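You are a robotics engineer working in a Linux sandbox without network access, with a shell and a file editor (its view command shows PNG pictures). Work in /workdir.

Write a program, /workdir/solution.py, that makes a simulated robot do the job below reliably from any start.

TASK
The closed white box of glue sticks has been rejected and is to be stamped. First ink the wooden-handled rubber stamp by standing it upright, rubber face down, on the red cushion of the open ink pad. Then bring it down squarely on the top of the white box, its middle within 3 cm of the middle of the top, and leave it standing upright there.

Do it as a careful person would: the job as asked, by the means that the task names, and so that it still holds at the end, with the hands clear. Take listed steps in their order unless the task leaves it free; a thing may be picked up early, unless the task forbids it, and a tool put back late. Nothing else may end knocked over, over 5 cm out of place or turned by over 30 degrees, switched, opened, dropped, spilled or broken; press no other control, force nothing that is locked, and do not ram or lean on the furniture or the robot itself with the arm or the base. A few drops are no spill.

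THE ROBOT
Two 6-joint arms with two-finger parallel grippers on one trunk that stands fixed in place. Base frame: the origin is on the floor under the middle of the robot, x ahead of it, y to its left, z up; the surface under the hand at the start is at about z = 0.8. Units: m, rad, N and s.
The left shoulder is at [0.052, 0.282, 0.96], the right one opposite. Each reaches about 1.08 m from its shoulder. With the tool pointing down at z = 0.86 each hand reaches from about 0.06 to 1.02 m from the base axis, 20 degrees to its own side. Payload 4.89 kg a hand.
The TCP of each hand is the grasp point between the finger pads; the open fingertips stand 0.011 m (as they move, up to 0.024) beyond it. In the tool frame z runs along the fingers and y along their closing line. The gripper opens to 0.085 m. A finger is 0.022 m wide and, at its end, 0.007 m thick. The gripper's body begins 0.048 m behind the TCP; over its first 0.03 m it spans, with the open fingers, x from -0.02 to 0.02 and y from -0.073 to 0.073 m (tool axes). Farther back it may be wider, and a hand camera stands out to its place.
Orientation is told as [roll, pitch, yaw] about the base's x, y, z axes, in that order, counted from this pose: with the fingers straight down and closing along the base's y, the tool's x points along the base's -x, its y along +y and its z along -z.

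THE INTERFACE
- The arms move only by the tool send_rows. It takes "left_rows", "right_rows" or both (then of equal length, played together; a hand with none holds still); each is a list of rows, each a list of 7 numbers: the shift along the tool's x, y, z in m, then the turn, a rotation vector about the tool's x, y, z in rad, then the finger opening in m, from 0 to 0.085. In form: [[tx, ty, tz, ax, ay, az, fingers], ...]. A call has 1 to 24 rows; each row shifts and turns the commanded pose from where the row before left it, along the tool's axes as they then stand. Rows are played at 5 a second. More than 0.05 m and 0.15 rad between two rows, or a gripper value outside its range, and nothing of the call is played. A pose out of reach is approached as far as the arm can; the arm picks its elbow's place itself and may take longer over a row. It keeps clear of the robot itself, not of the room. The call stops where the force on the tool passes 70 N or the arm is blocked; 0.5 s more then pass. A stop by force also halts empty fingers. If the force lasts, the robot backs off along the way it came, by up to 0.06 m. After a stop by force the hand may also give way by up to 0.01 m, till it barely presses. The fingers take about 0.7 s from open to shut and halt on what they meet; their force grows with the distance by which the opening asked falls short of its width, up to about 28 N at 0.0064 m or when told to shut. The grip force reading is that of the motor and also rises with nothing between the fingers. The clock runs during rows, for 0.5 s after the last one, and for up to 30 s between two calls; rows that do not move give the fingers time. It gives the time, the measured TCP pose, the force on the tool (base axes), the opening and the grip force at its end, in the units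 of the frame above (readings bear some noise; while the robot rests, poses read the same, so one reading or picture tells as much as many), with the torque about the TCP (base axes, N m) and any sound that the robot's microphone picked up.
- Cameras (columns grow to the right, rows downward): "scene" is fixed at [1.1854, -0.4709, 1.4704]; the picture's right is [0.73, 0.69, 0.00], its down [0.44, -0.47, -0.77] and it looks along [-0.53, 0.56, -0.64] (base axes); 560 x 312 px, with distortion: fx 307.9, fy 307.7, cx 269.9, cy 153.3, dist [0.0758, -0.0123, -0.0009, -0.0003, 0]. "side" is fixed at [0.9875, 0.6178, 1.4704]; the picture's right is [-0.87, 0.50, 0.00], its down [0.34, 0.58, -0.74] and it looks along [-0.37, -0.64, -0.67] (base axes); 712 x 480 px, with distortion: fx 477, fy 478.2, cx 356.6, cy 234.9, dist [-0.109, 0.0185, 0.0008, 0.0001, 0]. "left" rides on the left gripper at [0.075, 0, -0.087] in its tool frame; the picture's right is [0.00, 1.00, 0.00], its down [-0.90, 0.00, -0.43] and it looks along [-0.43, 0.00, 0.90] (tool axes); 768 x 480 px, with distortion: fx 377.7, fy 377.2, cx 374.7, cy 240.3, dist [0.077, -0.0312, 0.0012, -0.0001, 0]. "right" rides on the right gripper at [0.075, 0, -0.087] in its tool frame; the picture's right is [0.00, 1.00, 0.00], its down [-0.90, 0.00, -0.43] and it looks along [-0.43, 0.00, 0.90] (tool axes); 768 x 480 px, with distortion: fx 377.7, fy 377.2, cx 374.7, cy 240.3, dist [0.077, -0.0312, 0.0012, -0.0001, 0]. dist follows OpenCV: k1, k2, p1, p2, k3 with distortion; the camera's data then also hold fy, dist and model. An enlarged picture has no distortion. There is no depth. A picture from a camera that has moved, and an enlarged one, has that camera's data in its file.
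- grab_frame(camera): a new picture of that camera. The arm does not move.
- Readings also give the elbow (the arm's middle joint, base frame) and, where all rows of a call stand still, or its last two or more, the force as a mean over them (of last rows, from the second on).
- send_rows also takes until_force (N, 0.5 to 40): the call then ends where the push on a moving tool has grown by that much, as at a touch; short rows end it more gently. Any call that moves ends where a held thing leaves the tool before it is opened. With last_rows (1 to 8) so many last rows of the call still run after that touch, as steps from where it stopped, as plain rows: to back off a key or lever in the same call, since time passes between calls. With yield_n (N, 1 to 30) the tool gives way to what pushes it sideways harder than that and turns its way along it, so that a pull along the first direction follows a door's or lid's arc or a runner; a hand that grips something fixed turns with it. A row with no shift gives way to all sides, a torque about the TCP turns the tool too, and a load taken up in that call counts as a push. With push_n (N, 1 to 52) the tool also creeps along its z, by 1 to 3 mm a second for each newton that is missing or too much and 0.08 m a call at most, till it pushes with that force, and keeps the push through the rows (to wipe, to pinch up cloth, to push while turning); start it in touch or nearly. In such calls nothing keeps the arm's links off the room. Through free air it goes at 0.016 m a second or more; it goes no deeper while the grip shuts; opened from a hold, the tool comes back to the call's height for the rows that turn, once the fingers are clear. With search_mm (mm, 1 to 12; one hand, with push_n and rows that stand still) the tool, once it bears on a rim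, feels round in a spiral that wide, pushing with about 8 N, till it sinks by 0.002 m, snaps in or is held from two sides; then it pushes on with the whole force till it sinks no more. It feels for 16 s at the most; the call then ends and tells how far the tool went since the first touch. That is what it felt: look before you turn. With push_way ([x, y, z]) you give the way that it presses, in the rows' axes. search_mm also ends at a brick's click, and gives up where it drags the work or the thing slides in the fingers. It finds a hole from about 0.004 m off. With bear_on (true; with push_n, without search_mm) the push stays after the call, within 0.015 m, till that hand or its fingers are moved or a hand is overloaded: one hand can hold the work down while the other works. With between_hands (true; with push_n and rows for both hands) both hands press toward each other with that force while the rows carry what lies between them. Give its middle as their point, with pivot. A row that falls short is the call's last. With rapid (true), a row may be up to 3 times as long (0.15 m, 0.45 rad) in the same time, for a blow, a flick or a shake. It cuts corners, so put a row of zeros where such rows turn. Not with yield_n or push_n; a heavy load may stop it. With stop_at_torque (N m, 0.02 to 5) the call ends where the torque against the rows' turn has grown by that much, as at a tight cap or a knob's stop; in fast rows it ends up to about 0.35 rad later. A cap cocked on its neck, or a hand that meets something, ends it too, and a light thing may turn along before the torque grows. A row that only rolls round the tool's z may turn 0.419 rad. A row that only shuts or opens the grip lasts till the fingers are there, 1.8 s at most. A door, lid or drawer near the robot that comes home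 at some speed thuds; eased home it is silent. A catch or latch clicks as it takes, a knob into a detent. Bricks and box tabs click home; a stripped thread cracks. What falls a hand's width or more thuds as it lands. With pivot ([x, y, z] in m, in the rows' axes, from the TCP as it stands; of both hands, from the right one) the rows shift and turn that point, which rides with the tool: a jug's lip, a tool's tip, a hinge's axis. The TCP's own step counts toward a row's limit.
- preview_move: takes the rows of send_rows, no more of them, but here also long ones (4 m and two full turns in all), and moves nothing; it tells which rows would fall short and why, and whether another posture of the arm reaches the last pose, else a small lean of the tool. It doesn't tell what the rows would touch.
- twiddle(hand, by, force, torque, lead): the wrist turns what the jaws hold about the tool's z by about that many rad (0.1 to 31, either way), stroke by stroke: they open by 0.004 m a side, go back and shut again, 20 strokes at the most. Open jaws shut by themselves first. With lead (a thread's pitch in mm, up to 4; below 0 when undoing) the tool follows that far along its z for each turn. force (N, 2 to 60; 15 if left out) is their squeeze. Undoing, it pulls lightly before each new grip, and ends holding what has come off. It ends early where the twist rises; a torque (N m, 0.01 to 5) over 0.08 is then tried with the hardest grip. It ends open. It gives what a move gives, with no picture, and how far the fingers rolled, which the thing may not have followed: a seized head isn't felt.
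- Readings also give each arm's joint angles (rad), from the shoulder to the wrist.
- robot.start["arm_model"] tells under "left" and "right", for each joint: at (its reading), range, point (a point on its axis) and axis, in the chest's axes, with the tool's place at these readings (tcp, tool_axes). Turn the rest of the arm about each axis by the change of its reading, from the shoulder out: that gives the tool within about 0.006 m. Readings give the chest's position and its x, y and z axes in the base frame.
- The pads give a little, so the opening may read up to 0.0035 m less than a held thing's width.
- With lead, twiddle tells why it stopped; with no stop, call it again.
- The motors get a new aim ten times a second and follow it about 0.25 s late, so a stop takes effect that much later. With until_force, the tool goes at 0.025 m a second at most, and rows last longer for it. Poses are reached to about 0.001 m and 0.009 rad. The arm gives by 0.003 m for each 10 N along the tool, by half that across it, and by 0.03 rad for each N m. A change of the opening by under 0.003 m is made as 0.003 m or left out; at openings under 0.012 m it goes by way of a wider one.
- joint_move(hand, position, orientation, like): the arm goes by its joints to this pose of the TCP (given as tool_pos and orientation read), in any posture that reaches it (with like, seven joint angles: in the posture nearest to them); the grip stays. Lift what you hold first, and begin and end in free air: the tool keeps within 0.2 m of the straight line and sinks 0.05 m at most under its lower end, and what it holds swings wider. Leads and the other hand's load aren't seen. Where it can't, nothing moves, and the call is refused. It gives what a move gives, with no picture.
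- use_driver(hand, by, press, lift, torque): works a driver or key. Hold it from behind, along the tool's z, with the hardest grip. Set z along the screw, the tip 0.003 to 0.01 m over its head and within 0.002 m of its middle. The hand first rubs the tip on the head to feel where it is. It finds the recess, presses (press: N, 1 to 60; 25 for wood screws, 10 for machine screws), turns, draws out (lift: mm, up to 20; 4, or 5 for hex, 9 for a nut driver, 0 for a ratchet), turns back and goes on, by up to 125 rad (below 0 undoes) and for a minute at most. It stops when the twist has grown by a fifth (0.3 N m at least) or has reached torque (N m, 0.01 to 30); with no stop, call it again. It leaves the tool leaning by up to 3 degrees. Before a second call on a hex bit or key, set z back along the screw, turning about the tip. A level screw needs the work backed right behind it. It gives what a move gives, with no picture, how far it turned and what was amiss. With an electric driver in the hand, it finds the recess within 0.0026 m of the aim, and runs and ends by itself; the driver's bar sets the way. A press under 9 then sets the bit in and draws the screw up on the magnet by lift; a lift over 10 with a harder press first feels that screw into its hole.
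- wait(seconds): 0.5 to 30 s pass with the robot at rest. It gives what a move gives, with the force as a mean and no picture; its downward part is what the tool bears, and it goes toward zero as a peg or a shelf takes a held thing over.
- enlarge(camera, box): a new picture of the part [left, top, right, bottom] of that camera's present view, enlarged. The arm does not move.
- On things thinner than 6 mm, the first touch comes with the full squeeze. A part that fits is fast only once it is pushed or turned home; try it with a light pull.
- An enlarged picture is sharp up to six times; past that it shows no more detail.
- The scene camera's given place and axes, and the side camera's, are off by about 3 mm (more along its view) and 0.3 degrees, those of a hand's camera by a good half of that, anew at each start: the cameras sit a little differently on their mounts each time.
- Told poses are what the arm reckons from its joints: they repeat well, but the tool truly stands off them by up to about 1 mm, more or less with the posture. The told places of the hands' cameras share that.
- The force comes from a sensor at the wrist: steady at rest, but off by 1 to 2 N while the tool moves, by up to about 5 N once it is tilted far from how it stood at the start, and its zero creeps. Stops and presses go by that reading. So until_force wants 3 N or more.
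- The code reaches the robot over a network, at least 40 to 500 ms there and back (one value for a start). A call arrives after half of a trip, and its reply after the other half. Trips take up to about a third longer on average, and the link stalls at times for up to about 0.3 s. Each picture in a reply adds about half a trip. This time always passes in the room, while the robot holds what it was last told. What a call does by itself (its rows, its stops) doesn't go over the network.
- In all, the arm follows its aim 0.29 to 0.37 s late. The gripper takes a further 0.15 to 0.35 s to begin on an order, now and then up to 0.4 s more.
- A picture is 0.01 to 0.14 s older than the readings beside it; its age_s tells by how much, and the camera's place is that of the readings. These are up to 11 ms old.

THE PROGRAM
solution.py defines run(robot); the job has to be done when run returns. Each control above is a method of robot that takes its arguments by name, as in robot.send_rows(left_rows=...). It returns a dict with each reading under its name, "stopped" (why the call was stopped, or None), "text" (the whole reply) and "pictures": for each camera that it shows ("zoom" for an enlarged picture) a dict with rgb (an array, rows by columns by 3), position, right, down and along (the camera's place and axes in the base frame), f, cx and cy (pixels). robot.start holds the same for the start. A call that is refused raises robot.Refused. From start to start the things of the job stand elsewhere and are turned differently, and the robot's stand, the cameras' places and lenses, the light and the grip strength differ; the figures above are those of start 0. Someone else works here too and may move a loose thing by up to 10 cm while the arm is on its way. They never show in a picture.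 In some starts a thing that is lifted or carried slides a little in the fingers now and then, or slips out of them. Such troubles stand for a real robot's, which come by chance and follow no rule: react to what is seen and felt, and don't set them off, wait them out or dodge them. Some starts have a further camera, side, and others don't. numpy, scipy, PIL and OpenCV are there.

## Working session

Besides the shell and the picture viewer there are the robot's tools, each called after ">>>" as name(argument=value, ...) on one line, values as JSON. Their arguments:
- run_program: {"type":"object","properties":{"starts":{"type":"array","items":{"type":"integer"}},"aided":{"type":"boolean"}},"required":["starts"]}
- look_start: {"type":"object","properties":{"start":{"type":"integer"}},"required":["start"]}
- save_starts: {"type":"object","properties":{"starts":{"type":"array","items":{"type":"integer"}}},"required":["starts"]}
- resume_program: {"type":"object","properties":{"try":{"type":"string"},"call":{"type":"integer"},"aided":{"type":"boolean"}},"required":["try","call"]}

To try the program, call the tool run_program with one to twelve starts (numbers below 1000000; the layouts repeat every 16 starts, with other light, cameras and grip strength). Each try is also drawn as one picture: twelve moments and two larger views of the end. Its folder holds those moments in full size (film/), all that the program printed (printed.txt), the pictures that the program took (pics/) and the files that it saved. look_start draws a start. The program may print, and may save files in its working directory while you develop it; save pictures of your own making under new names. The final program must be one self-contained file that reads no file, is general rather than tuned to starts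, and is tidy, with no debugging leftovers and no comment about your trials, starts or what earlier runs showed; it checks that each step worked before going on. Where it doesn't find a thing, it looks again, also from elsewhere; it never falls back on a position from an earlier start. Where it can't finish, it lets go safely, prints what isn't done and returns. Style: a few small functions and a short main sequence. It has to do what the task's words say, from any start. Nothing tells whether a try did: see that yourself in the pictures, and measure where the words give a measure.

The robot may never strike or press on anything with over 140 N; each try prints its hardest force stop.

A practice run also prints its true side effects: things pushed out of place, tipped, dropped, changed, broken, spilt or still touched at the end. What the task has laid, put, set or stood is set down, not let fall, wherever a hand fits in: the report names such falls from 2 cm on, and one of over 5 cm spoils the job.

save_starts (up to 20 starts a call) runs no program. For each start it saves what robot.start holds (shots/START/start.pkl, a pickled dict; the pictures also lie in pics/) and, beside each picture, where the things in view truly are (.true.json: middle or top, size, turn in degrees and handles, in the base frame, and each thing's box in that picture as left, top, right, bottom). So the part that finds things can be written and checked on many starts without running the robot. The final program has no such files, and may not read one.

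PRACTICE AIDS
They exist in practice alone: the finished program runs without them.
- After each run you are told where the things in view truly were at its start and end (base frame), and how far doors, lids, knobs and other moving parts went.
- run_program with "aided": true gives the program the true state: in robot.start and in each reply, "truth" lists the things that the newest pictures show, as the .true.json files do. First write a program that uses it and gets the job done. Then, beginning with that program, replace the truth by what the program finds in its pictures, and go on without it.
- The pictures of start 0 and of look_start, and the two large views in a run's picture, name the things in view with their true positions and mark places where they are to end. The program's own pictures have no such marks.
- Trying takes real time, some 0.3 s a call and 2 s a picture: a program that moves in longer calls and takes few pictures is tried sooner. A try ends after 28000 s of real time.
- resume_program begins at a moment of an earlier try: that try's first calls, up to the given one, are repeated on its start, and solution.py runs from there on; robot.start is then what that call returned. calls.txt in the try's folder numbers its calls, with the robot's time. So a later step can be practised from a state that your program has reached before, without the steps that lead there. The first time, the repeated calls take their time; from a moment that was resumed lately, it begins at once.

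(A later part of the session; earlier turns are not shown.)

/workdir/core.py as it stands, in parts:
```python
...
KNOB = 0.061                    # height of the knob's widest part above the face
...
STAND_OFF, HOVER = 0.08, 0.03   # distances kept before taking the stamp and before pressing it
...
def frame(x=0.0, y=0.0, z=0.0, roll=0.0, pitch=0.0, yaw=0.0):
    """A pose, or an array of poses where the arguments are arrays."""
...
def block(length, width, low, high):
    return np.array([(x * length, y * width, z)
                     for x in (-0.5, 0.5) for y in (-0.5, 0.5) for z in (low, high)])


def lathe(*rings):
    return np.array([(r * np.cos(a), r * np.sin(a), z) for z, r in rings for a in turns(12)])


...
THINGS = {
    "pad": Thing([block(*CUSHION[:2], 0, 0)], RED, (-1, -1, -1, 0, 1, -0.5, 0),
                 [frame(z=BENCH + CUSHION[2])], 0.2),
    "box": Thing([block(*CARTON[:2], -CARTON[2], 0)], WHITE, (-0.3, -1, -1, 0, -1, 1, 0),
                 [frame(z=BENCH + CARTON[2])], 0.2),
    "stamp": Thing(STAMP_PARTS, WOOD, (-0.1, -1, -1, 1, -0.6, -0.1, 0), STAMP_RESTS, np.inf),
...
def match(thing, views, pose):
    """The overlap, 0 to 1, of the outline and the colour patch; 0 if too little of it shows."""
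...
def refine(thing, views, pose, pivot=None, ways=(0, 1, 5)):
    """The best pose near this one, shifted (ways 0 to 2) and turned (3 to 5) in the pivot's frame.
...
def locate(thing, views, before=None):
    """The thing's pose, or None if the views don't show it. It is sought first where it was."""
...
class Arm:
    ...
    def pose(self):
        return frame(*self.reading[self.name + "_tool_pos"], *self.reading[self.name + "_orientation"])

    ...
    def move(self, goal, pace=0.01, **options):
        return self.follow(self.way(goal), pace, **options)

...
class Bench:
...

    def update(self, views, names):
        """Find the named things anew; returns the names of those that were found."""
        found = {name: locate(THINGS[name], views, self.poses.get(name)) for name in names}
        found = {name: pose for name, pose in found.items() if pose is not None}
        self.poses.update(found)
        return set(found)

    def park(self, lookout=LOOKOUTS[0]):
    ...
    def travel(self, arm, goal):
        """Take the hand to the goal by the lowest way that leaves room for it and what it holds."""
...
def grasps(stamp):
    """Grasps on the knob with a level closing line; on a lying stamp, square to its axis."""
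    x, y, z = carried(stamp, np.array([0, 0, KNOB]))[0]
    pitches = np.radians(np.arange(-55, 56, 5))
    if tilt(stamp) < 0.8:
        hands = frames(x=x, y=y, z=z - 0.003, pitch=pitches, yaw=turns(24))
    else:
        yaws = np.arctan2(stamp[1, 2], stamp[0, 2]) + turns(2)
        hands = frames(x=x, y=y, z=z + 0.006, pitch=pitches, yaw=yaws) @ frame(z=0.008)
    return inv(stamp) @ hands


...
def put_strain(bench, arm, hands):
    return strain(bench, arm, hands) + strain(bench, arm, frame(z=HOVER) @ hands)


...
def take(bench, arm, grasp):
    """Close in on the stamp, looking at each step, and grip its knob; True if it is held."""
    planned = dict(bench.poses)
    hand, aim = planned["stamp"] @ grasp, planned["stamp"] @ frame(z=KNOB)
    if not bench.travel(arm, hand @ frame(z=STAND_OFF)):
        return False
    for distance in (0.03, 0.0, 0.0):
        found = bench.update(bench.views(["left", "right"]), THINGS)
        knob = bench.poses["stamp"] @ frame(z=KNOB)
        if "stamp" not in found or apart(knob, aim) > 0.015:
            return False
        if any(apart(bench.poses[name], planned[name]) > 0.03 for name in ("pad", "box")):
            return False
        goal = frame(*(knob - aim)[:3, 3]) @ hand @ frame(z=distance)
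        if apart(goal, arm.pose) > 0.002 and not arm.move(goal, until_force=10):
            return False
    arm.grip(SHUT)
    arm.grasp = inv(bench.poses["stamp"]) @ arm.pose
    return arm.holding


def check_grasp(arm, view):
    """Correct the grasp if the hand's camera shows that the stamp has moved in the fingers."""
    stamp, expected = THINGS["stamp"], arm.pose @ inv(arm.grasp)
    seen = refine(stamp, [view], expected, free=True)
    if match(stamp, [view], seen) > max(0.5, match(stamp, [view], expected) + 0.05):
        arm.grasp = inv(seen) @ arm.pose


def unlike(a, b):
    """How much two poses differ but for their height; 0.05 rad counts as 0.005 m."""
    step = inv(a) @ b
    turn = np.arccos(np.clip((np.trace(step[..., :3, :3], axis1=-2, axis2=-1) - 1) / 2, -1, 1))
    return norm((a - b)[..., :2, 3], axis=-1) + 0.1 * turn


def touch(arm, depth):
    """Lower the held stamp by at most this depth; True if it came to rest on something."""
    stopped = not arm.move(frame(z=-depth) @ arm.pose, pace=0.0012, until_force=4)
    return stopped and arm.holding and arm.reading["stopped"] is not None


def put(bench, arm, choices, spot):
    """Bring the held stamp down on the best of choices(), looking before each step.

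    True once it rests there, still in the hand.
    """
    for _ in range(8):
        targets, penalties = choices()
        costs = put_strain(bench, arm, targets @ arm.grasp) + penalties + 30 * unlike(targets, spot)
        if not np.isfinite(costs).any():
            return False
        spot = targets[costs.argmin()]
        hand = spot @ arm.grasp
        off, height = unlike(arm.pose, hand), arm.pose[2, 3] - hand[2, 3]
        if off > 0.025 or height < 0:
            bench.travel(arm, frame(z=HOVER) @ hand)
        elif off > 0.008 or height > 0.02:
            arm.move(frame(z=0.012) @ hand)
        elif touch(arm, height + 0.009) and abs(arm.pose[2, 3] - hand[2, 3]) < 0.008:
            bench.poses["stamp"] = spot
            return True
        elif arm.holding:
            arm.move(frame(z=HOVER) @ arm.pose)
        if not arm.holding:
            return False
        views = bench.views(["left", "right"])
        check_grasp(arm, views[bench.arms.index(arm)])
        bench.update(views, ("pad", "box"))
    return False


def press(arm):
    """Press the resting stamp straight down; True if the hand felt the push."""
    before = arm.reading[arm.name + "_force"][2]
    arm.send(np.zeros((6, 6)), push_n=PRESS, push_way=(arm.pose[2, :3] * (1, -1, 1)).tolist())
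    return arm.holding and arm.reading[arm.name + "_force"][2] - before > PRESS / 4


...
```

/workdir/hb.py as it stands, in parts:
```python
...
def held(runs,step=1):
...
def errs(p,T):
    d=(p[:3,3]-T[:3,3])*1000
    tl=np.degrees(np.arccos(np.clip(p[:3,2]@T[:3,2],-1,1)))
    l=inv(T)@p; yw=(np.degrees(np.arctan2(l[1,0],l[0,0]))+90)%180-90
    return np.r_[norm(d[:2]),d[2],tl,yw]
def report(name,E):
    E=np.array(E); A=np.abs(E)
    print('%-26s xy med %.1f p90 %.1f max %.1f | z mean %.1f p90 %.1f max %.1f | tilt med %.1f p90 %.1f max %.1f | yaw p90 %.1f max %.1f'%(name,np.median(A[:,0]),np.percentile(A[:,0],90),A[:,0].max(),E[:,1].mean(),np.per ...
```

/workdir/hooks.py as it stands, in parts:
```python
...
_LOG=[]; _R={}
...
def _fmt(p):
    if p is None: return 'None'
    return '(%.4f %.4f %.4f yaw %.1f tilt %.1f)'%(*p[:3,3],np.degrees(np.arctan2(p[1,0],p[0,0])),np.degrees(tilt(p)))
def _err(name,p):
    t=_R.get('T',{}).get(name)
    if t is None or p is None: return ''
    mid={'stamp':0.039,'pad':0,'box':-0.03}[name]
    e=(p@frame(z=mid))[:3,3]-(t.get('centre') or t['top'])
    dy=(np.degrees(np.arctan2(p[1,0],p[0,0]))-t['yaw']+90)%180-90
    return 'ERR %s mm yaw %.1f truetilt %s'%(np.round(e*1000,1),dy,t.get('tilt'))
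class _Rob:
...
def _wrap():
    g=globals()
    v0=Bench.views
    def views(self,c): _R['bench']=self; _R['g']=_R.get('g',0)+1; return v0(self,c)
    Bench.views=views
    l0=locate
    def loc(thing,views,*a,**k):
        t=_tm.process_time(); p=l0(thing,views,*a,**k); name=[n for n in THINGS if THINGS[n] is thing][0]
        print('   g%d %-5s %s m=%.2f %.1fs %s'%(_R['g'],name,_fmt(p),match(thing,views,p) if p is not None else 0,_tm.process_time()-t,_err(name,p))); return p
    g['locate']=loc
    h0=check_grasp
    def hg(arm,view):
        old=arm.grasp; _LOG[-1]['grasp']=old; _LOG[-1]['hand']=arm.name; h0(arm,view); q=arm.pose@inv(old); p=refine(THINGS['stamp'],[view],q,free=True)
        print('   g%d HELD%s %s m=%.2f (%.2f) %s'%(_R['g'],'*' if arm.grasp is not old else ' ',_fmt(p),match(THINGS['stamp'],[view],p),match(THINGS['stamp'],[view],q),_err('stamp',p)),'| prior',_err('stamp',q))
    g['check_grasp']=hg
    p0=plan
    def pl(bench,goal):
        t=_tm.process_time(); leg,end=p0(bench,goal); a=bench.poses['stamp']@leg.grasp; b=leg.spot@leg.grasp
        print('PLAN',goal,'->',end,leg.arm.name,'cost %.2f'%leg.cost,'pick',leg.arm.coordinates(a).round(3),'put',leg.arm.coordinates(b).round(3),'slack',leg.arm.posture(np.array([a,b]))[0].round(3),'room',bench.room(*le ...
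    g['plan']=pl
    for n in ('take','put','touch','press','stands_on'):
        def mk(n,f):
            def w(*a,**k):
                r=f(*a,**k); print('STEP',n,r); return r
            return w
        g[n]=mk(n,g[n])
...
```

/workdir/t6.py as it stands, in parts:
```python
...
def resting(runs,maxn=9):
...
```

```bash
cd /workdir && cat > t7.py <<'E'
from t6 import *
Rr=resting(['runs/006_start0','runs/006_start12','runs/006_start10','runs/006_start8','runs/005_start0','runs/005_start12'])
def model(L=0.060,W=0.027,z0=0.002,z1=0.0175,rn=0.0075,top=0.078,r69=0.014):
    return [np.vstack([S.block(L-0.003,W-0.003,z0,z1),S.block(L,W,z0+0.003,z1-0.0025)]),S.lathe((0.017,rn+0.0015),(0.033,rn)),S.lathe((0.033,rn),(0.053,0.0145),(S.KNOB,0.016),(0.069,r69),(top,0))]
for nm,kw,votes in (('cur',{},None),('62x28',dict(L=.062,W=.028),None),('62x28 z0',dict(L=.062,W=.028,z0=0.0),None),('62x28 z1 v.3',dict(L=.062,W=.028,z0=0.001),(-0.3,-1,-1,1,-0.6,-0.3,0)),('62x28 z1 v.5',dict(L=.062,W=.028,z0=0.001),(-0.5,-1,-1,1,-0.6,-0.5,0))):
    th=S.THINGS['stamp']._replace(parts=model(**kw))
    if votes: th=th._replace(votes=votes)
    E=[]
    for h in Rr:
        p=S.refine(th,h['views'],h['true'],ways=(0,1,2,5)); d=(p-h['true'])[:2,3]*1000
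        u=(h['true'][:2,3]-h['views'][h['i']].eye[:2]); u/=norm(u)
        E.append((d@u,d[0]*-u[1]+d[1]*u[0],S.match(th,h['views'],p),(p-h['true'])[2,3]*1000))
    E=np.array(E)
    print('%-16s range mean %.1f sd %.1f max %.1f | lat sd %.1f | z mean %.1f sd %.1f | match %.3f min %.2f'%(nm,E[:,0].mean(),E[:,0].std(),np.abs(E[:,0]).max(),E[:,1].std(),E[:,3].mean(),E[:,3].std(),E[:,2].mean(),E[:,2].min()))
    print('    ',' '.join('%s:%.1f/%.1f'%(h['run'][-2:],e[0],e[3]) for h,e in list(zip(Rr,E))[2::3]))
    print('    ',' '.join('%s:%.1f/%.1f'%(h['run'][-2:],e[0],e[3]) for h,e in list(zip(Rr,E))[1::3]))
E
python3 t7.py
```

```text
cur              range mean -0.4 sd 1.9 max 4.4 | lat sd 1.2 | z mean 0.4 sd 2.0 | match 0.918 min 0.82
     t0:-0.9/-0.4 t0:-1.2/3.3 12:1.1/1.1 12:3.4/1.0 10:-2.3/-1.2 10:-0.9/0.2 10:2.1/1.9 t8:2.4/-3.7 t8:0.4/-0.5 t8:-1.7/0.1 t0:-1.0/-0.1 t0:-3.4/0.7 t0:-4.4/1.8 12:1.2/1.1 12:1.4/2.1
     t0:-1.1/-0.5 t0:-1.8/3.8 12:-0.6/2.0 12:3.4/1.5 10:-2.0/-0.7 10:0.5/-0.8 10:1.3/2.1 t8:2.8/-4.1 t8:1.7/-1.1 t8:-0.2/-0.4 t0:-1.2/-0.2 t0:-2.6/0.9 t0:-3.0/0.5 12:-0.6/2.1 12:-0.3/2.3
62x28            range mean 0.2 sd 2.1 max 5.5 | lat sd 1.2 | z mean -0.1 sd 2.0 | match 0.921 min 0.84
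     t0:-0.3/-1.4 t0:-0.3/2.7 12:1.5/1.1 12:5.5/0.6 10:-2.1/-2.1 10:-1.9/0.5 10:3.4/1.1 t8:2.9/-4.6 t8:0.8/-0.4 t8:0.1/-0.5 t0:-0.8/-0.7 t0:-2.4/0.2 t0:-3.3/0.9 12:3.2/0.2 12:1.7/1.5
     t0:-0.6/-1.2 t0:-1.5/3.6 12:0.1/1.5 12:4.9/0.7 10:-2.4/-1.6 10:0.3/-0.9 10:2.7/1.1 t8:3.1/-4.6 t8:1.8/-1.3 t8:0.6/-1.0 t0:-0.6/-1.4 t0:-2.0/0.5 t0:-2.3/0.2 12:1.1/1.3 12:-1.0/1.7
62x28 z0         range mean 0.9 sd 2.3 max 6.2 | lat sd 1.2 | z mean -0.2 sd 2.1 | match 0.918 min 0.81
     t0:-0.0/-1.5 t0:-0.0/2.5 12:6.1/-1.0 12:5.0/0.2 10:0.1/-2.6 10:-1.4/0.2 10:5.1/1.2 t8:3.1/-4.4 t8:1.4/-0.6 t8:0.5/-0.4 t0:-0.4/-0.9 t0:-2.2/0.1 t0:-1.9/-0.0 12:6.2/-0.8 12:2.5/3.5
     t0:-0.9/-0.8 t0:-0.7/3.0 12:2.1/1.0 12:5.0/0.3 10:-2.0/-1.7 10:0.5/-0.9 10:3.8/0.8 t8:2.8/-4.5 t8:2.1/-1.5 t8:2.0/-1.5 t0:-0.8/-0.9 t0:-1.6/-0.0 t0:-1.7/-0.1 12:3.0/0.9 12:1.5/1.9
62x28 z1 v.3     range mean 1.1 sd 2.4 max 6.4 | lat sd 1.2 | z mean -0.4 sd 2.0 | match 0.900 min 0.76
     t0:0.3/-1.5 t0:-0.0/2.7 12:5.7/-0.8 12:6.3/0.1 10:-2.1/-1.7 10:-1.2/0.2 10:4.5/0.9 t8:3.4/-4.7 t8:1.2/-0.4 t8:0.6/-0.6 t0:-0.0/-1.1 t0:-2.7/0.4 t0:-2.6/0.7 12:6.0/-0.8 12:2.6/2.4
     t0:0.1/-2.0 t0:-0.6/2.9 12:3.9/-0.1 12:6.4/0.5 10:-2.2/-1.8 10:0.7/-1.0 10:3.6/0.9 t8:3.0/-4.6 t8:2.6/-1.6 t8:1.7/-1.3 t0:-1.0/-1.0 t0:-1.5/0.0 t0:-2.3/0.2 12:2.9/0.7 12:1.3/1.2
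62x28 z1 v.5     range mean 1.4 sd 2.3 max 6.4 | lat sd 1.2 | z mean -0.6 sd 2.0 | match 0.881 min 0.71
     t0:0.3/-1.5 t0:1.1/2.1 12:6.1/-0.9 12:6.4/0.1 10:-2.1/-1.8 10:0.1/-0.3 10:4.5/0.9 t8:4.3/-5.1 t8:1.3/-0.6 t8:0.3/-0.6 t0:-0.0/-1.2 t0:-2.4/0.2 t0:-2.0/-0.3 12:6.1/-0.7 12:2.6/2.2
     t0:0.6/-2.5 t0:0.2/2.2 12:4.2/-0.2 12:6.4/0.4 10:0.1/-2.3 10:0.6/-0.9 10:3.5/0.9 t8:4.0/-5.4 t8:2.5/-1.6 t8:1.2/-0.9 t0:-0.5/-1.4 t0:0.3/-1.4 t0:-1.8/0.1 12:2.2/1.0 12:1.6/1.2
```

```bash
cd /workdir && cat > t4.py <<'E'
from hb import *
import time
H=held(['runs/006_start0','runs/006_start12','runs/006_start10','runs/006_start8'],3)
st=S.THINGS['stamp']
def ladder(h,p,thing,margin,views):
    used=0
    for n,ways in enumerate(((0,2),(0,2,3,4,5))):
        pv=h['arm'].pose.copy(); pv[:3,3]=(p@S.frame(z=S.KNOB))[:3,3]
        q=S.refine(thing,views,p,pv,ways)
        if S.match(thing,views,q)>max(0.5,S.match(thing,views,p)+margin[n]): p=q; used=n+1
    return p,used
def piv(h,a):
    pv=h['arm'].pose.copy(); pv[:3,3]=(h['true']@S.frame(z=S.KNOB))[:3,3]
    return pv@S.frame(pitch=a)@inv(pv)@h['true']
for votes in ((-0.1,-1,-1,1,-0.6,-0.1,0),(-0.3,-1,-1,1,-0.6,-0.3,0)):
  th=st._replace(votes=votes)
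  for margin in ((0.03,0.03),(0.05,0.05)):
    for pn,f in (('same',lambda h:h['true']),('slid',lambda h:S.frame(z=0.010)@h['true']),('piv+12',lambda h:piv(h,0.2)),('piv-12',lambda h:piv(h,-0.2))):
        o=[ladder(h,f(h),th,margin,h['views']) for h in H]
        report('%s %s %s %s'%(votes[0],margin[0],pn,np.bincount([u for _,u in o],minlength=3)),[errs(p,h['true']) for (p,_),h in zip(o,H)])
E
python3 t4.py
```

```text
-0.1 0.03 same [ 3 16 29]  xy med 3.2 p90 4.5 max 4.8 | z mean -0.6 p90 3.7 max 4.1 | tilt med 2.8 p90 4.3 max 5.0 | yaw p90 2.2 max 5.3
-0.1 0.03 slid [ 0 35 13]  xy med 2.4 p90 4.9 max 7.3 | z mean -0.5 p90 3.5 max 4.9 | tilt med 0.0 p90 3.9 max 7.8 | yaw p90 1.3 max 6.6
-0.1 0.03 piv+12 [ 0  3 45] xy med 3.7 p90 4.6 max 10.6 | z mean -0.9 p90 3.7 max 5.3 | tilt med 3.7 p90 6.8 max 11.5 | yaw p90 4.2 max 8.2
-0.1 0.03 piv-12 [ 0  9 39] xy med 3.8 p90 5.7 max 7.5 | z mean 0.0 p90 4.6 max 9.1 | tilt med 5.0 p90 11.4 max 11.5 | yaw p90 3.7 max 8.7
-0.1 0.05 same [21  3 24]  xy med 2.0 p90 4.6 max 7.6 | z mean -0.5 p90 3.1 max 4.2 | tilt med 2.4 p90 4.8 max 6.9 | yaw p90 2.9 max 12.2
-0.1 0.05 slid [ 2 43  3]  xy med 1.8 p90 4.3 max 6.0 | z mean -0.0 p90 3.7 max 10.0 | tilt med 0.0 p90 1.8 max 6.6 | yaw p90 0.0 max 5.3
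-0.1 0.05 piv+12 [ 3  0 45] xy med 3.8 p90 8.2 max 12.1 | z mean -0.7 p90 3.8 max 5.3 | tilt med 3.7 p90 8.4 max 11.8 | yaw p90 4.0 max 17.5
-0.1 0.05 piv-12 [ 0 19 29] xy med 3.7 p90 5.5 max 6.3 | z mean 0.1 p90 5.8 max 9.1 | tilt med 6.0 p90 11.5 max 11.8 | yaw p90 3.2 max 5.0
-0.3 0.03 same [ 5 15 28]  xy med 3.9 p90 5.0 max 6.1 | z mean -0.8 p90 3.8 max 4.9 | tilt med 3.5 p90 5.2 max 6.0 | yaw p90 2.6 max 4.1
-0.3 0.03 slid [ 0 26 22]  xy med 3.4 p90 5.2 max 7.1 | z mean -0.7 p90 3.8 max 5.2 | tilt med 1.3 p90 4.6 max 8.2 | yaw p90 2.0 max 5.9
-0.3 0.03 piv+12 [ 0  5 43] xy med 4.0 p90 6.0 max 10.7 | z mean -0.9 p90 4.3 max 5.5 | tilt med 4.5 p90 8.5 max 11.5 | yaw p90 3.7 max 8.5
-0.3 0.03 piv-12 [ 0 10 38] xy med 4.2 p90 6.3 max 6.8 | z mean -0.1 p90 4.7 max 8.5 | tilt med 5.5 p90 11.4 max 11.8 | yaw p90 3.9 max 11.6
-0.3 0.05 same [19  3 26]  xy med 2.9 p90 5.1 max 6.1 | z mean -0.6 p90 3.1 max 4.9 | tilt med 3.3 p90 5.3 max 6.0 | yaw p90 2.9 max 11.4
-0.3 0.05 slid [ 2 41  5]  xy med 1.5 p90 4.5 max 6.4 | z mean -0.2 p90 3.7 max 10.0 | tilt med 0.0 p90 3.2 max 7.0 | yaw p90 0.1 max 5.6
-0.3 0.05 piv+12 [ 3  1 44] xy med 4.3 p90 7.7 max 12.1 | z mean -0.8 p90 4.3 max 5.5 | tilt med 4.4 p90 9.0 max 11.8 | yaw p90 3.7 max 17.1
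-0.3 0.05 piv-12 [ 0 17 31] xy med 3.9 p90 5.7 max 6.4 | z mean -0.0 p90 5.4 max 8.5 | tilt med 6.0 p90 11.5 max 11.8 | yaw p90 3.4 max 4.4
```

```bash
cd /workdir && python3 - <<'E'
s=open('core.py').read()
a=s.index("def check_grasp("); b=s.index("def unlike(")
s=s[:a]+'''def check_grasp(arm, views):
    """Correct the grasp if the views show that the stamp has slid or swung between the pads."""
    stamp = THINGS["stamp"]
    for ways in ((0, 2), (0, 2, 3, 4, 5)):
        expected = arm.pose @ inv(arm.grasp)
        pivot = frame(*(expected @ frame(z=KNOB) - arm.pose)[:3, 3]) @ arm.pose
        seen = refine(stamp, views, expected, pivot, ways)
        if match(stamp, views, seen) > max(0.5, match(stamp, views, expected) + 0.045):
            arm.grasp = inv(seen) @ arm.pose


'''+s[b:]
a=s.index("def put("); b=s.index("def press(")
s=s[:a]+'''def put(bench, arm, choices, spot):
    """Bring the held stamp down on the best of choices(), looking before each step.

    True once it rests there, still in the hand.
    """
    touching = False
    for _ in range(12):
        targets, penalties = choices()
        costs = put_strain(bench, arm, targets @ arm.grasp) + penalties + 30 * unlike(targets, spot)
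        if not np.isfinite(costs).any():
            return False
        spot = targets[costs.argmin()]
        hand = spot @ arm.grasp
        off, height = unlike(arm.pose, hand), arm.pose[2, 3] - hand[2, 3]
        if touching and off < 0.02 and abs(height) < 0.009:
            bench.poses["stamp"] = spot
            return True
        if touching or off > 0.025 or height < 0:
            touching = False
            bench.travel(arm, frame(z=HOVER) @ hand)
        elif off > 0.008 or height > 0.022:
            arm.move(frame(z=0.015) @ hand)
        else:
            touching = touch(arm, height + 0.009)
        if not arm.holding:
            return False
        views = bench.views(["left", "right"])
        check_grasp(arm, views)
        bench.update(views, ("pad", "box"), slack=0.012)
    return False


'''+s[b:]
s=s.replace('''    def update(self, views, names):
        """Find the named things anew; returns the names of those that were found."""
        found = {name: locate(THINGS[name], views, self.poses.get(name)) for name in names}
        found = {name: pose for name, pose in found.items() if pose is not None}
        self.poses.update(found)
        return set(found)
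''','''    def update(self, views, names, slack=0.0):
        """Find the named things anew, ignoring shifts within the slack; returns those found."""
        found = set()
        for name in names:
            before = self.poses.get(name)
            pose = locate(THINGS[name], views, before)
            if pose is not None:
                found.add(name)
                if before is None or unlike(before, pose) + abs(before - pose)[2, 3] >= slack:
                    self.poses[name] = pose
        return found
''')
s=s.replace('''        found = bench.update(bench.views(["left", "right"]), THINGS)
        knob =''','''        views = bench.views(["left", "right"])
        bench.update(views, ("pad", "box"), slack=0.015)
        found = bench.update(views, ["stamp"])
        knob =''')
s=s.replace('bench.update(views, ("pad", "box"), slack=0.012)','bench.update(views, ("pad", "box"), slack=0.015)')
s=s.replace("z=z - 0.003, pitch","z=z - 0.005, pitch")
open('core.py','w').write(s)
h=open('hooks.py').read()
a=h.index("    def hg(arm,view):"); b=h.index("    g['check_grasp']=hg")
h=h[:a]+'''    def hg(arm,views):
        old=arm.grasp; _LOG[-1]['grasp']=old; _LOG[-1]['hand']=arm.name; h0(arm,views); q=arm.pose@inv(old); p=arm.pose@inv(arm.grasp)
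        print('   g%d HELD%s %s m=%.2f (%.2f) %s'%(_R['g'],'*' if arm.grasp is not old else ' ',_fmt(p),match(THINGS['stamp'],views,p),match(THINGS['stamp'],views,q),_err('stamp',p)),('| prior '+_err('stamp',q)) if arm.grasp is not old else '')
'''+h[b:]
open('hooks.py','w').write(h)
E
cat core.py hooks.py > solution.py; python3 -c "import solution"; cat > sm.sh <<'E'
#!/bin/bash
# short summary of runs
for r in "$@"; do echo "=== $r"; grep -v '^  #\| pad  \| box  ' $r/printed.txt | cut -c1-${W:-190}; grep 'left the tool\|blocked\|70' $r/printed.txt | grep 'stopped' | grep -v 'changed by as much' | cut -c1-220; done
E
chmod +x sm.sh
```

```text
(no output)
```

>>> run_program(starts=[1,2,3,4,5,6,7,8,9,10,11,13], aided=true)

```text
start 1: the program ran to its end; ended at 108 s after 60 calls; force stops 0; side effects: none; picture: runs/007_start1/film.png
truly, at the start (base frame, m): rubber stamp middle [0.744, 0.169, 0.839], turned -90.0 degrees; despatch pad top [0.78, -0.009, 0.814], turned 126.0 degrees; inner box middle [0.955, -0.083, 0.83], turned 16.0 degrees; glue stick middle [0.84, 0.325, 0.852], turned 66.0 degrees; glue stick middle [0.832, 0.38, 0.852], turned 66.0 degrees; glue stick middle [0.794, 0.49, 0.852], turned 75.0 degrees; glue stick middle [0.849, 0.435, 0.852], turned 27.0 degrees; glue stick middle [0.808, 0.545, 0.852], turned 75.0 degrees
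truly, at the end (base frame, m): rubber stamp middle [0.955, -0.08, 0.899], turned -78.0 degrees; despatch pad top [0.78, -0.009, 0.814], turned 126.0 degrees; inner box middle [0.955, -0.083, 0.83], turned 16.0 degrees; glue stick middle [0.832, 0.38, 0.852], turned 66.0 degrees; glue stick middle [0.794, 0.49, 0.852], turned 75.0 degrees; glue stick middle [0.84, 0.325, 0.852], turned 66.0 degrees; glue stick middle [0.849, 0.435, 0.852], turned 27.0 degrees; glue stick middle [0.808, 0.545, 0.852], turned 75.0 degrees; inner box middle [0.82, -0.5, 0.83], turned -91.0 degrees
truly, parts that move: boxing table second drawer slides from 0 (shut) to 330 (open) mm: -0 at the start, -0 to -0 on the way, -0 at the end
18  pos [0.9563, -0.0805, 0.9465] ori [0.002, -0.438, 0.174] F [0.0, 0.3, -0.2] w 0.0304 el 0.65 j6 0.05 
   g12 HELD* (0.9503 -0.0836 0.8960 yaw 113.0 tilt 2.0) m=0.88 (0.82) ERR [-0.5  0.8  5. ] mm yaw 5.0 truetilt 5 | prior ERR [ 5.9  2.6 -0.9] mm yaw -1.9 truetilt 5
   g12 pad   (0.7774 -0.0045 0.8140 yaw 125.0 tilt 0.0) m=0.86 0.0s ERR [-2.6  4.5  0. ] mm yaw -1.0 truetilt None
   g12 box   (0.9566 -0.0810 0.8600 yaw -163.2 tilt 0.0) m=0.92 0.0s ERR [1.6 2.  0. ] mm yaw 0.8 truetilt 0
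  #47 t=86.7 r n=8  pos [0.9621, -0.0795, 0.9257] ori [0.033, -0.448, 0.043] F [0.1, 0.5, -0.2] w 0.0304 el 0.65 j6 0.17 
   g13 HELD  (0.9562 -0.0804 0.8751 yaw 106.2 tilt 0.3) m=0.87 (0.87) ERR [-0.8  1.8  5.1] mm yaw 4.2 truetilt 4 
   g13 pad   (0.7773 -0.0046 0.8140 yaw 124.7 tilt 0.0) m=0.87 0.0s ERR [-2.7  4.4  0. ] mm yaw -1.3 truetilt None
   g13 box   (0.9569 -0.0822 0.8600 yaw -163.7 tilt 0.0) m=0.92 0.1s ERR [1.9 0.8 0. ] mm yaw 0.3 truetilt 0
  #50 t=91.5 r n=23 {'until_force': 4} pos [0.9617, -0.0792, 0.9169] ori [0.033, -0.447, 0.043] F [0.0, -0.1, 1.5] w 0.0304 el 0.66 j6 0.17 stopped in row 12 (right hand): the force on the tool changed by as much as was asked; the commanded pose now 
STEP touch True
   g14 HELD  (0.9558 -0.0801 0.8663 yaw 106.2 tilt 0.3) m=0.88 (0.88) ERR [-0.2  1.1  5.3] mm yaw 4.2 truetilt 3 
   g14 pad   (0.7773 -0.0044 0.8140 yaw 125.1 tilt 0.0) m=0.87 0.0s ERR [-2.7  4.6  0. ] mm yaw -0.9 truetilt None
   g14 box   (0.9566 -0.0825 0.8600 yaw -164.2 tilt 0.0) m=0.92 0.1s ERR [1.6 0.5 0. ] mm yaw -0.2 truetilt 0
STEP put True
  #53 t=95.1 r n=6 {'push_n': 8.0} pos [0.9611, -0.0795, 0.9157] ori [0.04, -0.45, 0.042] F [-0.3, -0.5, 6.6] w 0.0304 el 0.67 j6 0.17 
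STEP press True
  #54 t=97.8 r n=2  pos [0.9609, -0.0796, 0.9155] ori [0.04, -0.45, 0.04] F [0.1, 0.2, 0.0] w 0.0850 el 0.68 j6 0.17 
  #55 t=100.4 r n=8  pos [0.9278, -0.0842, 0.9838] ori [0.033, -0.445, 0.044] F [0.5, 0.5, -0.4] w 0.0850 el 0.79 j6 0.18 
  #56 t=105.5 r n=19  pos [0.66, -0.3809, 1.2186] ori [0.002, -0.522, 0.749] F [0.1, 1.0, -1.2] w 0.0850 el 1.51 j6 -1.04 
   g15 pad   (0.7770 -0.0057 0.8140 yaw 126.1 tilt 0.0) m=0.84 0.0s ERR [-3.   3.3  0. ] mm yaw 0.1 truetilt None
   g15 box   (0.9561 -0.0806 0.8600 yaw -164.0 tilt 0.0) m=0.89 0.0s ERR [1.1 2.4 0. ] mm yaw 0.0 truetilt 0
   g15 stamp (0.9545 -0.0784 0.8600 yaw 101.5 tilt 0.0) m=0.88 0.0s ERR [-0.5  1.6  0. ] mm yaw -0.5 truetilt 0
STEP stands_on True
Done: the stamp is inked and stands on the white box.

start 2: the program ran to its end; ended at 98 s after 61 calls; force stops 0; side effects: none; picture: runs/007_start2/film.png
truly, at the start (base frame, m): rubber stamp middle [0.792, 0.22, 0.839], turned -90.0 degrees; despatch pad top [0.946, 0.062, 0.814], turned -158.0 degrees; inner box middle [0.959, -0.158, 0.83], turned -6.0 degrees; glue stick middle [0.79, 0.375, 0.852], turned 66.0 degrees; glue stick middle [0.782, 0.43, 0.852], turned 66.0 degrees; glue stick middle [0.799, 0.485, 0.852], turned 27.0 degrees; inner box middle [0.77, -0.45, 0.83], turned -91.0 degrees; glue stick middle [0.744, 0.54, 0.852], turned 75.0 degrees; glue stick middle [0.758, 0.595, 0.852], turned 75.0 degrees
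truly, at the end (base frame, m): rubber stamp middle [0.958, -0.158, 0.899], turned 177.0 degrees; despatch pad top [0.946, 0.062, 0.814], turned -158.0 degrees; inner box middle [0.959, -0.158, 0.83], turned -6.0 degrees; glue stick middle [0.79, 0.375, 0.852], turned 66.0 degrees; glue stick middle [0.782, 0.43, 0.852], turned 66.0 degrees; glue stick middle [0.799, 0.485, 0.852], turned 27.0 degrees; glue stick middle [0.744, 0.54, 0.852], turned 75.0 degrees; inner box middle [0.77, -0.45, 0.83], turned -91.0 degrees; glue stick middle [0.758, 0.595, 0.852], turned 75.0 degrees
truly, parts that move: boxing table second drawer slides from 0 (shut) to 330 (open) mm: -0 at the start, -0 to -0 on the way, -0 at the end
el 0.51 j6 -0.15 
STEP take True
  #45 t=77.3 r n=18  pos [0.9597, -0.1571, 0.9459] ori [0.004, -0.518, 0.084] F [-0.4, -0.6, 0.1] w 0.0309 el 0.90 j6 0.06 
   g12 HELD  (0.9591 -0.1562 0.8895 yaw -6.9 tilt 0.4) m=0.85 (0.85) ERR [-0.6  0.8 -0.5] mm yaw -3.9 truetilt 0 
   g12 pad   (0.9466 0.0643 0.8140 yaw 22.1 tilt 0.0) m=0.89 0.0s ERR [0.6 2.3 0. ] mm yaw 0.1 truetilt None
   g12 box   (0.9606 -0.1598 0.8600 yaw 172.9 tilt 0.0) m=0.92 0.0s ERR [ 1.6 -1.8  0. ] mm yaw -1.1 truetilt 0
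  #48 t=79.8 r n=4  pos [0.9591, -0.1576, 0.9314] ori [-0.002, -0.53, 0.087] F [0.0, -0.5, 0.1] w 0.0309 el 0.93 j6 0.05 
   g13 HELD  (0.9592 -0.1569 0.8750 yaw -6.9 tilt 0.3) m=0.85 (0.85) ERR [-0.   1.2 -0. ] mm yaw -3.9 truetilt 0 
   g13 pad   (0.9472 0.0659 0.8140 yaw 19.1 tilt 0.0) m=0.87 0.0s ERR [1.2 3.9 0. ] mm yaw -2.9 truetilt None
   g13 box   (0.9595 -0.1597 0.8600 yaw 172.4 tilt 0.0) m=0.92 0.0s ERR [ 0.5 -1.7  0. ] mm yaw -1.6 truetilt 0
  #51 t=84.6 r n=23 {'until_force': 4} pos [0.9587, -0.1575, 0.9163] ori [-0.002, -0.53, 0.087] F [-0.3, -0.2, 1.3] w 0.0309 el 0.94 j6 0.05 stopped in row 16 (right hand): the force on the tool changed by as much as was asked; the commanded pose now 
STEP touch True
   g14 HELD  (0.9588 -0.1568 0.8599 yaw -6.9 tilt 0.3) m=0.86 (0.86) ERR [ 0.6  1.3 -0.1] mm yaw -3.9 truetilt 0 
   g14 pad   (0.9456 0.0659 0.8140 yaw 20.2 tilt 0.0) m=0.88 0.0s ERR [-0.4  3.9  0. ] mm yaw -1.8 truetilt None
   g14 box   (0.9568 -0.1579 0.8600 yaw 174.3 tilt 0.0) m=0.92 0.0s ERR [-2.2  0.1  0. ] mm yaw 0.3 truetilt 0
STEP put True
  #54 t=87.5 r n=6 {'push_n': 8.0} pos [0.9582, -0.1574, 0.9157] ori [-0.002, -0.534, 0.087] F [-0.2, -0.2, 7.0] w 0.0309 el 0.95 j6 0.05 
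STEP press True
  #55 t=89.9 r n=2  pos [0.9583, -0.1578, 0.9151] ori [-0.002, -0.532, 0.087] F [0.7, -0.2, 0.6] w 0.0853 el 0.95 j6 0.05 
  #56 t=92.4 r n=8  pos [0.9179, -0.1605, 0.9809] ori [-0.002, -0.532, 0.087] F [0.4, -0.4, 0.3] w 0.0853 el 1.07 j6 0.06 
  #57 t=96.9 r n=17  pos [0.6617, -0.3806, 1.2213] ori [0.0, -0.519, 0.747] F [0.1, -1.0, 0.6] w 0.0853 el 1.49 j6 -1.03 
   g15 pad   (0.9425 0.0634 0.8140 yaw 21.8 tilt 0.0) m=0.84 0.0s ERR [-3.5  1.4  0. ] mm yaw -0.2 truetilt None
   g15 box   (0.9588 -0.1566 0.8600 yaw 173.2 tilt 0.0) m=0.91 0.0s ERR [-0.2  1.4  0. ] mm yaw -0.8 truetilt 0
   g15 stamp (0.9588 -0.1577 0.8600 yaw -6.3 tilt 0.0) m=0.87 0.0s ERR [0.8 0.3 0. ] mm yaw -3.3 truetilt 0
STEP stands_on True
Done: the stamp is inked and stands on the white box.

start 3: the program ran to its end; ended at 149 s after 99 calls; force stops 0; side effects: none; picture: runs/007_start3/film.png
truly, at the start (base frame, m): rubber stamp middle [0.904, 0.096, 0.839], turned -90.0 degrees; despatch pad top [0.74, 0.05, 0.814], turned 146.0 degrees; inner box middle [0.913, -0.061, 0.83], turned 145.0 degrees; ink pad middle [0.72, 0.02, 0.808], turned 146.0 degrees; glue stick middle [0.84, 0.375, 0.852], turned 66.0 degrees; glue stick middle [0.832, 0.43, 0.852], turned 66.0 degrees
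truly, at the end (base frame, m): rubber stamp middle [0.9, -0.068, 0.899], turned -8.0 degrees; despatch pad top [0.74, 0.05, 0.814], turned 146.0 degrees; inner box middle [0.913, -0.061, 0.83], turned 145.0 degrees; glue stick middle [0.832, 0.43, 0.852], turned 66.0 degrees; glue stick middle [0.84, 0.375, 0.852], turned 66.0 degrees; glue stick middle [0.794, 0.54, 0.852], turned 75.0 degrees; inner box middle [0.82, -0.45, 0.83], turned -91.0 degrees; glue stick middle [0.848, 0.485, 0.852], turned 27.0 degrees
truly, parts that move: boxing table second drawer slides from 0 (shut) to 330 (open) mm: -0 at the start, -0 to -0 on the way, -0 at the end
mm yaw -0.1 truetilt 0
  #83 t=128.1 r n=16  pos [0.9066, -0.0572, 0.9369] ori [-0.052, -0.092, 0.726] F [0.1, 0.5, -0.4] w 0.0307 el 0.19 j6 -0.46 
   g23 HELD  (0.8994 -0.0639 0.8896 yaw 174.2 tilt 0.3) m=0.91 (0.91) ERR [-2.4 -1.9  6.6] mm yaw 2.2 truetilt 10 
   g23 pad   (0.7422 0.0507 0.8140 yaw 146.1 tilt 0.0) m=0.90 0.0s ERR [2.2 0.7 0. ] mm yaw 0.1 truetilt None
   g23 box   (0.9146 -0.0571 0.8600 yaw 144.9 tilt 0.0) m=0.92 0.0s ERR [1.6 3.9 0. ] mm yaw -0.1 truetilt 0
  #86 t=130.6 r n=4  pos [0.9052, -0.0571, 0.9229] ori [-0.061, -0.093, 0.733] F [0.0, 0.3, 0.2] w 0.0307 el 0.30 j6 -0.47 
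   g24 HELD  (0.8983 -0.0641 0.8756 yaw 174.5 tilt 0.3) m=0.91 (0.91) ERR [-2.7 -1.9  7.6] mm yaw 2.5 truetilt 10 
   g24 pad   (0.7418 0.0507 0.8140 yaw 146.1 tilt 0.0) m=0.89 0.0s ERR [1.8 0.7 0. ] mm yaw 0.1 truetilt None
   g24 box   (0.9145 -0.0567 0.8600 yaw 144.8 tilt 0.0) m=0.92 0.0s ERR [1.5 4.3 0. ] mm yaw -0.2 truetilt 0
  #89 t=134.5 r n=23 {'until_force': 4} pos [0.9051, -0.0572, 0.9149] ori [-0.061, -0.092, 0.735] F [-0.1, 0.5, -0.2] w 0.0307 el 0.33 j6 -0.47 stopped in row 12 (right hand): the force on the tool changed by as much as was asked; the commanded pose now 
STEP touch True
   g25 HELD  (0.8982 -0.0642 0.8676 yaw 174.6 tilt 0.3) m=0.92 (0.92) ERR [-3.8 -2.   5.6] mm yaw 2.6 truetilt 9 
   g25 pad   (0.7418 0.0503 0.8140 yaw 146.7 tilt 0.0) m=0.88 0.0s ERR [1.8 0.3 0. ] mm yaw 0.7 truetilt None
   g25 box   (0.9144 -0.0572 0.8600 yaw 144.7 tilt 0.0) m=0.92 0.0s ERR [1.4 3.8 0. ] mm yaw -0.3 truetilt 0
STEP put True
  #92 t=137.4 r n=6 {'push_n': 8.0} pos [0.9049, -0.0574, 0.9128] ori [-0.063, -0.095, 0.735] F [-1.5, 0.3, 7.9] w 0.0307 el 0.35 j6 -0.47 
STEP press True
  #93 t=140.3 r n=2  pos [0.9047, -0.0574, 0.9129] ori [-0.061, -0.093, 0.733] F [0.1, 0.7, 0.2] w 0.0848 el 0.34 j6 -0.47 
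  #94 t=142.8 r n=8  pos [0.8962, -0.0586, 0.9875] ori [-0.061, -0.093, 0.733] F [0.1, 0.8, -0.3] w 0.0848 el 0.04 j6 -0.47 
  #95 t=147.7 r n=19  pos [0.6614, -0.3823, 1.2191] ori [-0.002, -0.52, 0.754] F [0.0, 1.6, -1.2] w 0.0848 el 1.50 j6 -1.04 
   g26 pad   (0.7396 0.0505 0.8140 yaw 143.2 tilt 0.0) m=0.82 0.0s ERR [-0.4  0.5  0. ] mm yaw -2.8 truetilt None
   g26 box   (0.9129 -0.0611 0.8600 yaw 144.0 tilt 0.0) m=0.87 0.0s ERR [-0.1 -0.1  0. ] mm yaw -1.0 truetilt 0
   g26 stamp (0.9004 -0.0683 0.8600 yaw 173.3 tilt 0.0) m=0.93 0.0s ERR [ 0.4 -0.3  0. ] mm yaw 1.3 truetilt 0
STEP stands_on True
Done: the stamp is inked and stands on the white box.

start 4: the program ran to its end; ended at 93 s after 60 calls; force stops 0; side effects: none; picture: runs/007_start4/film.png
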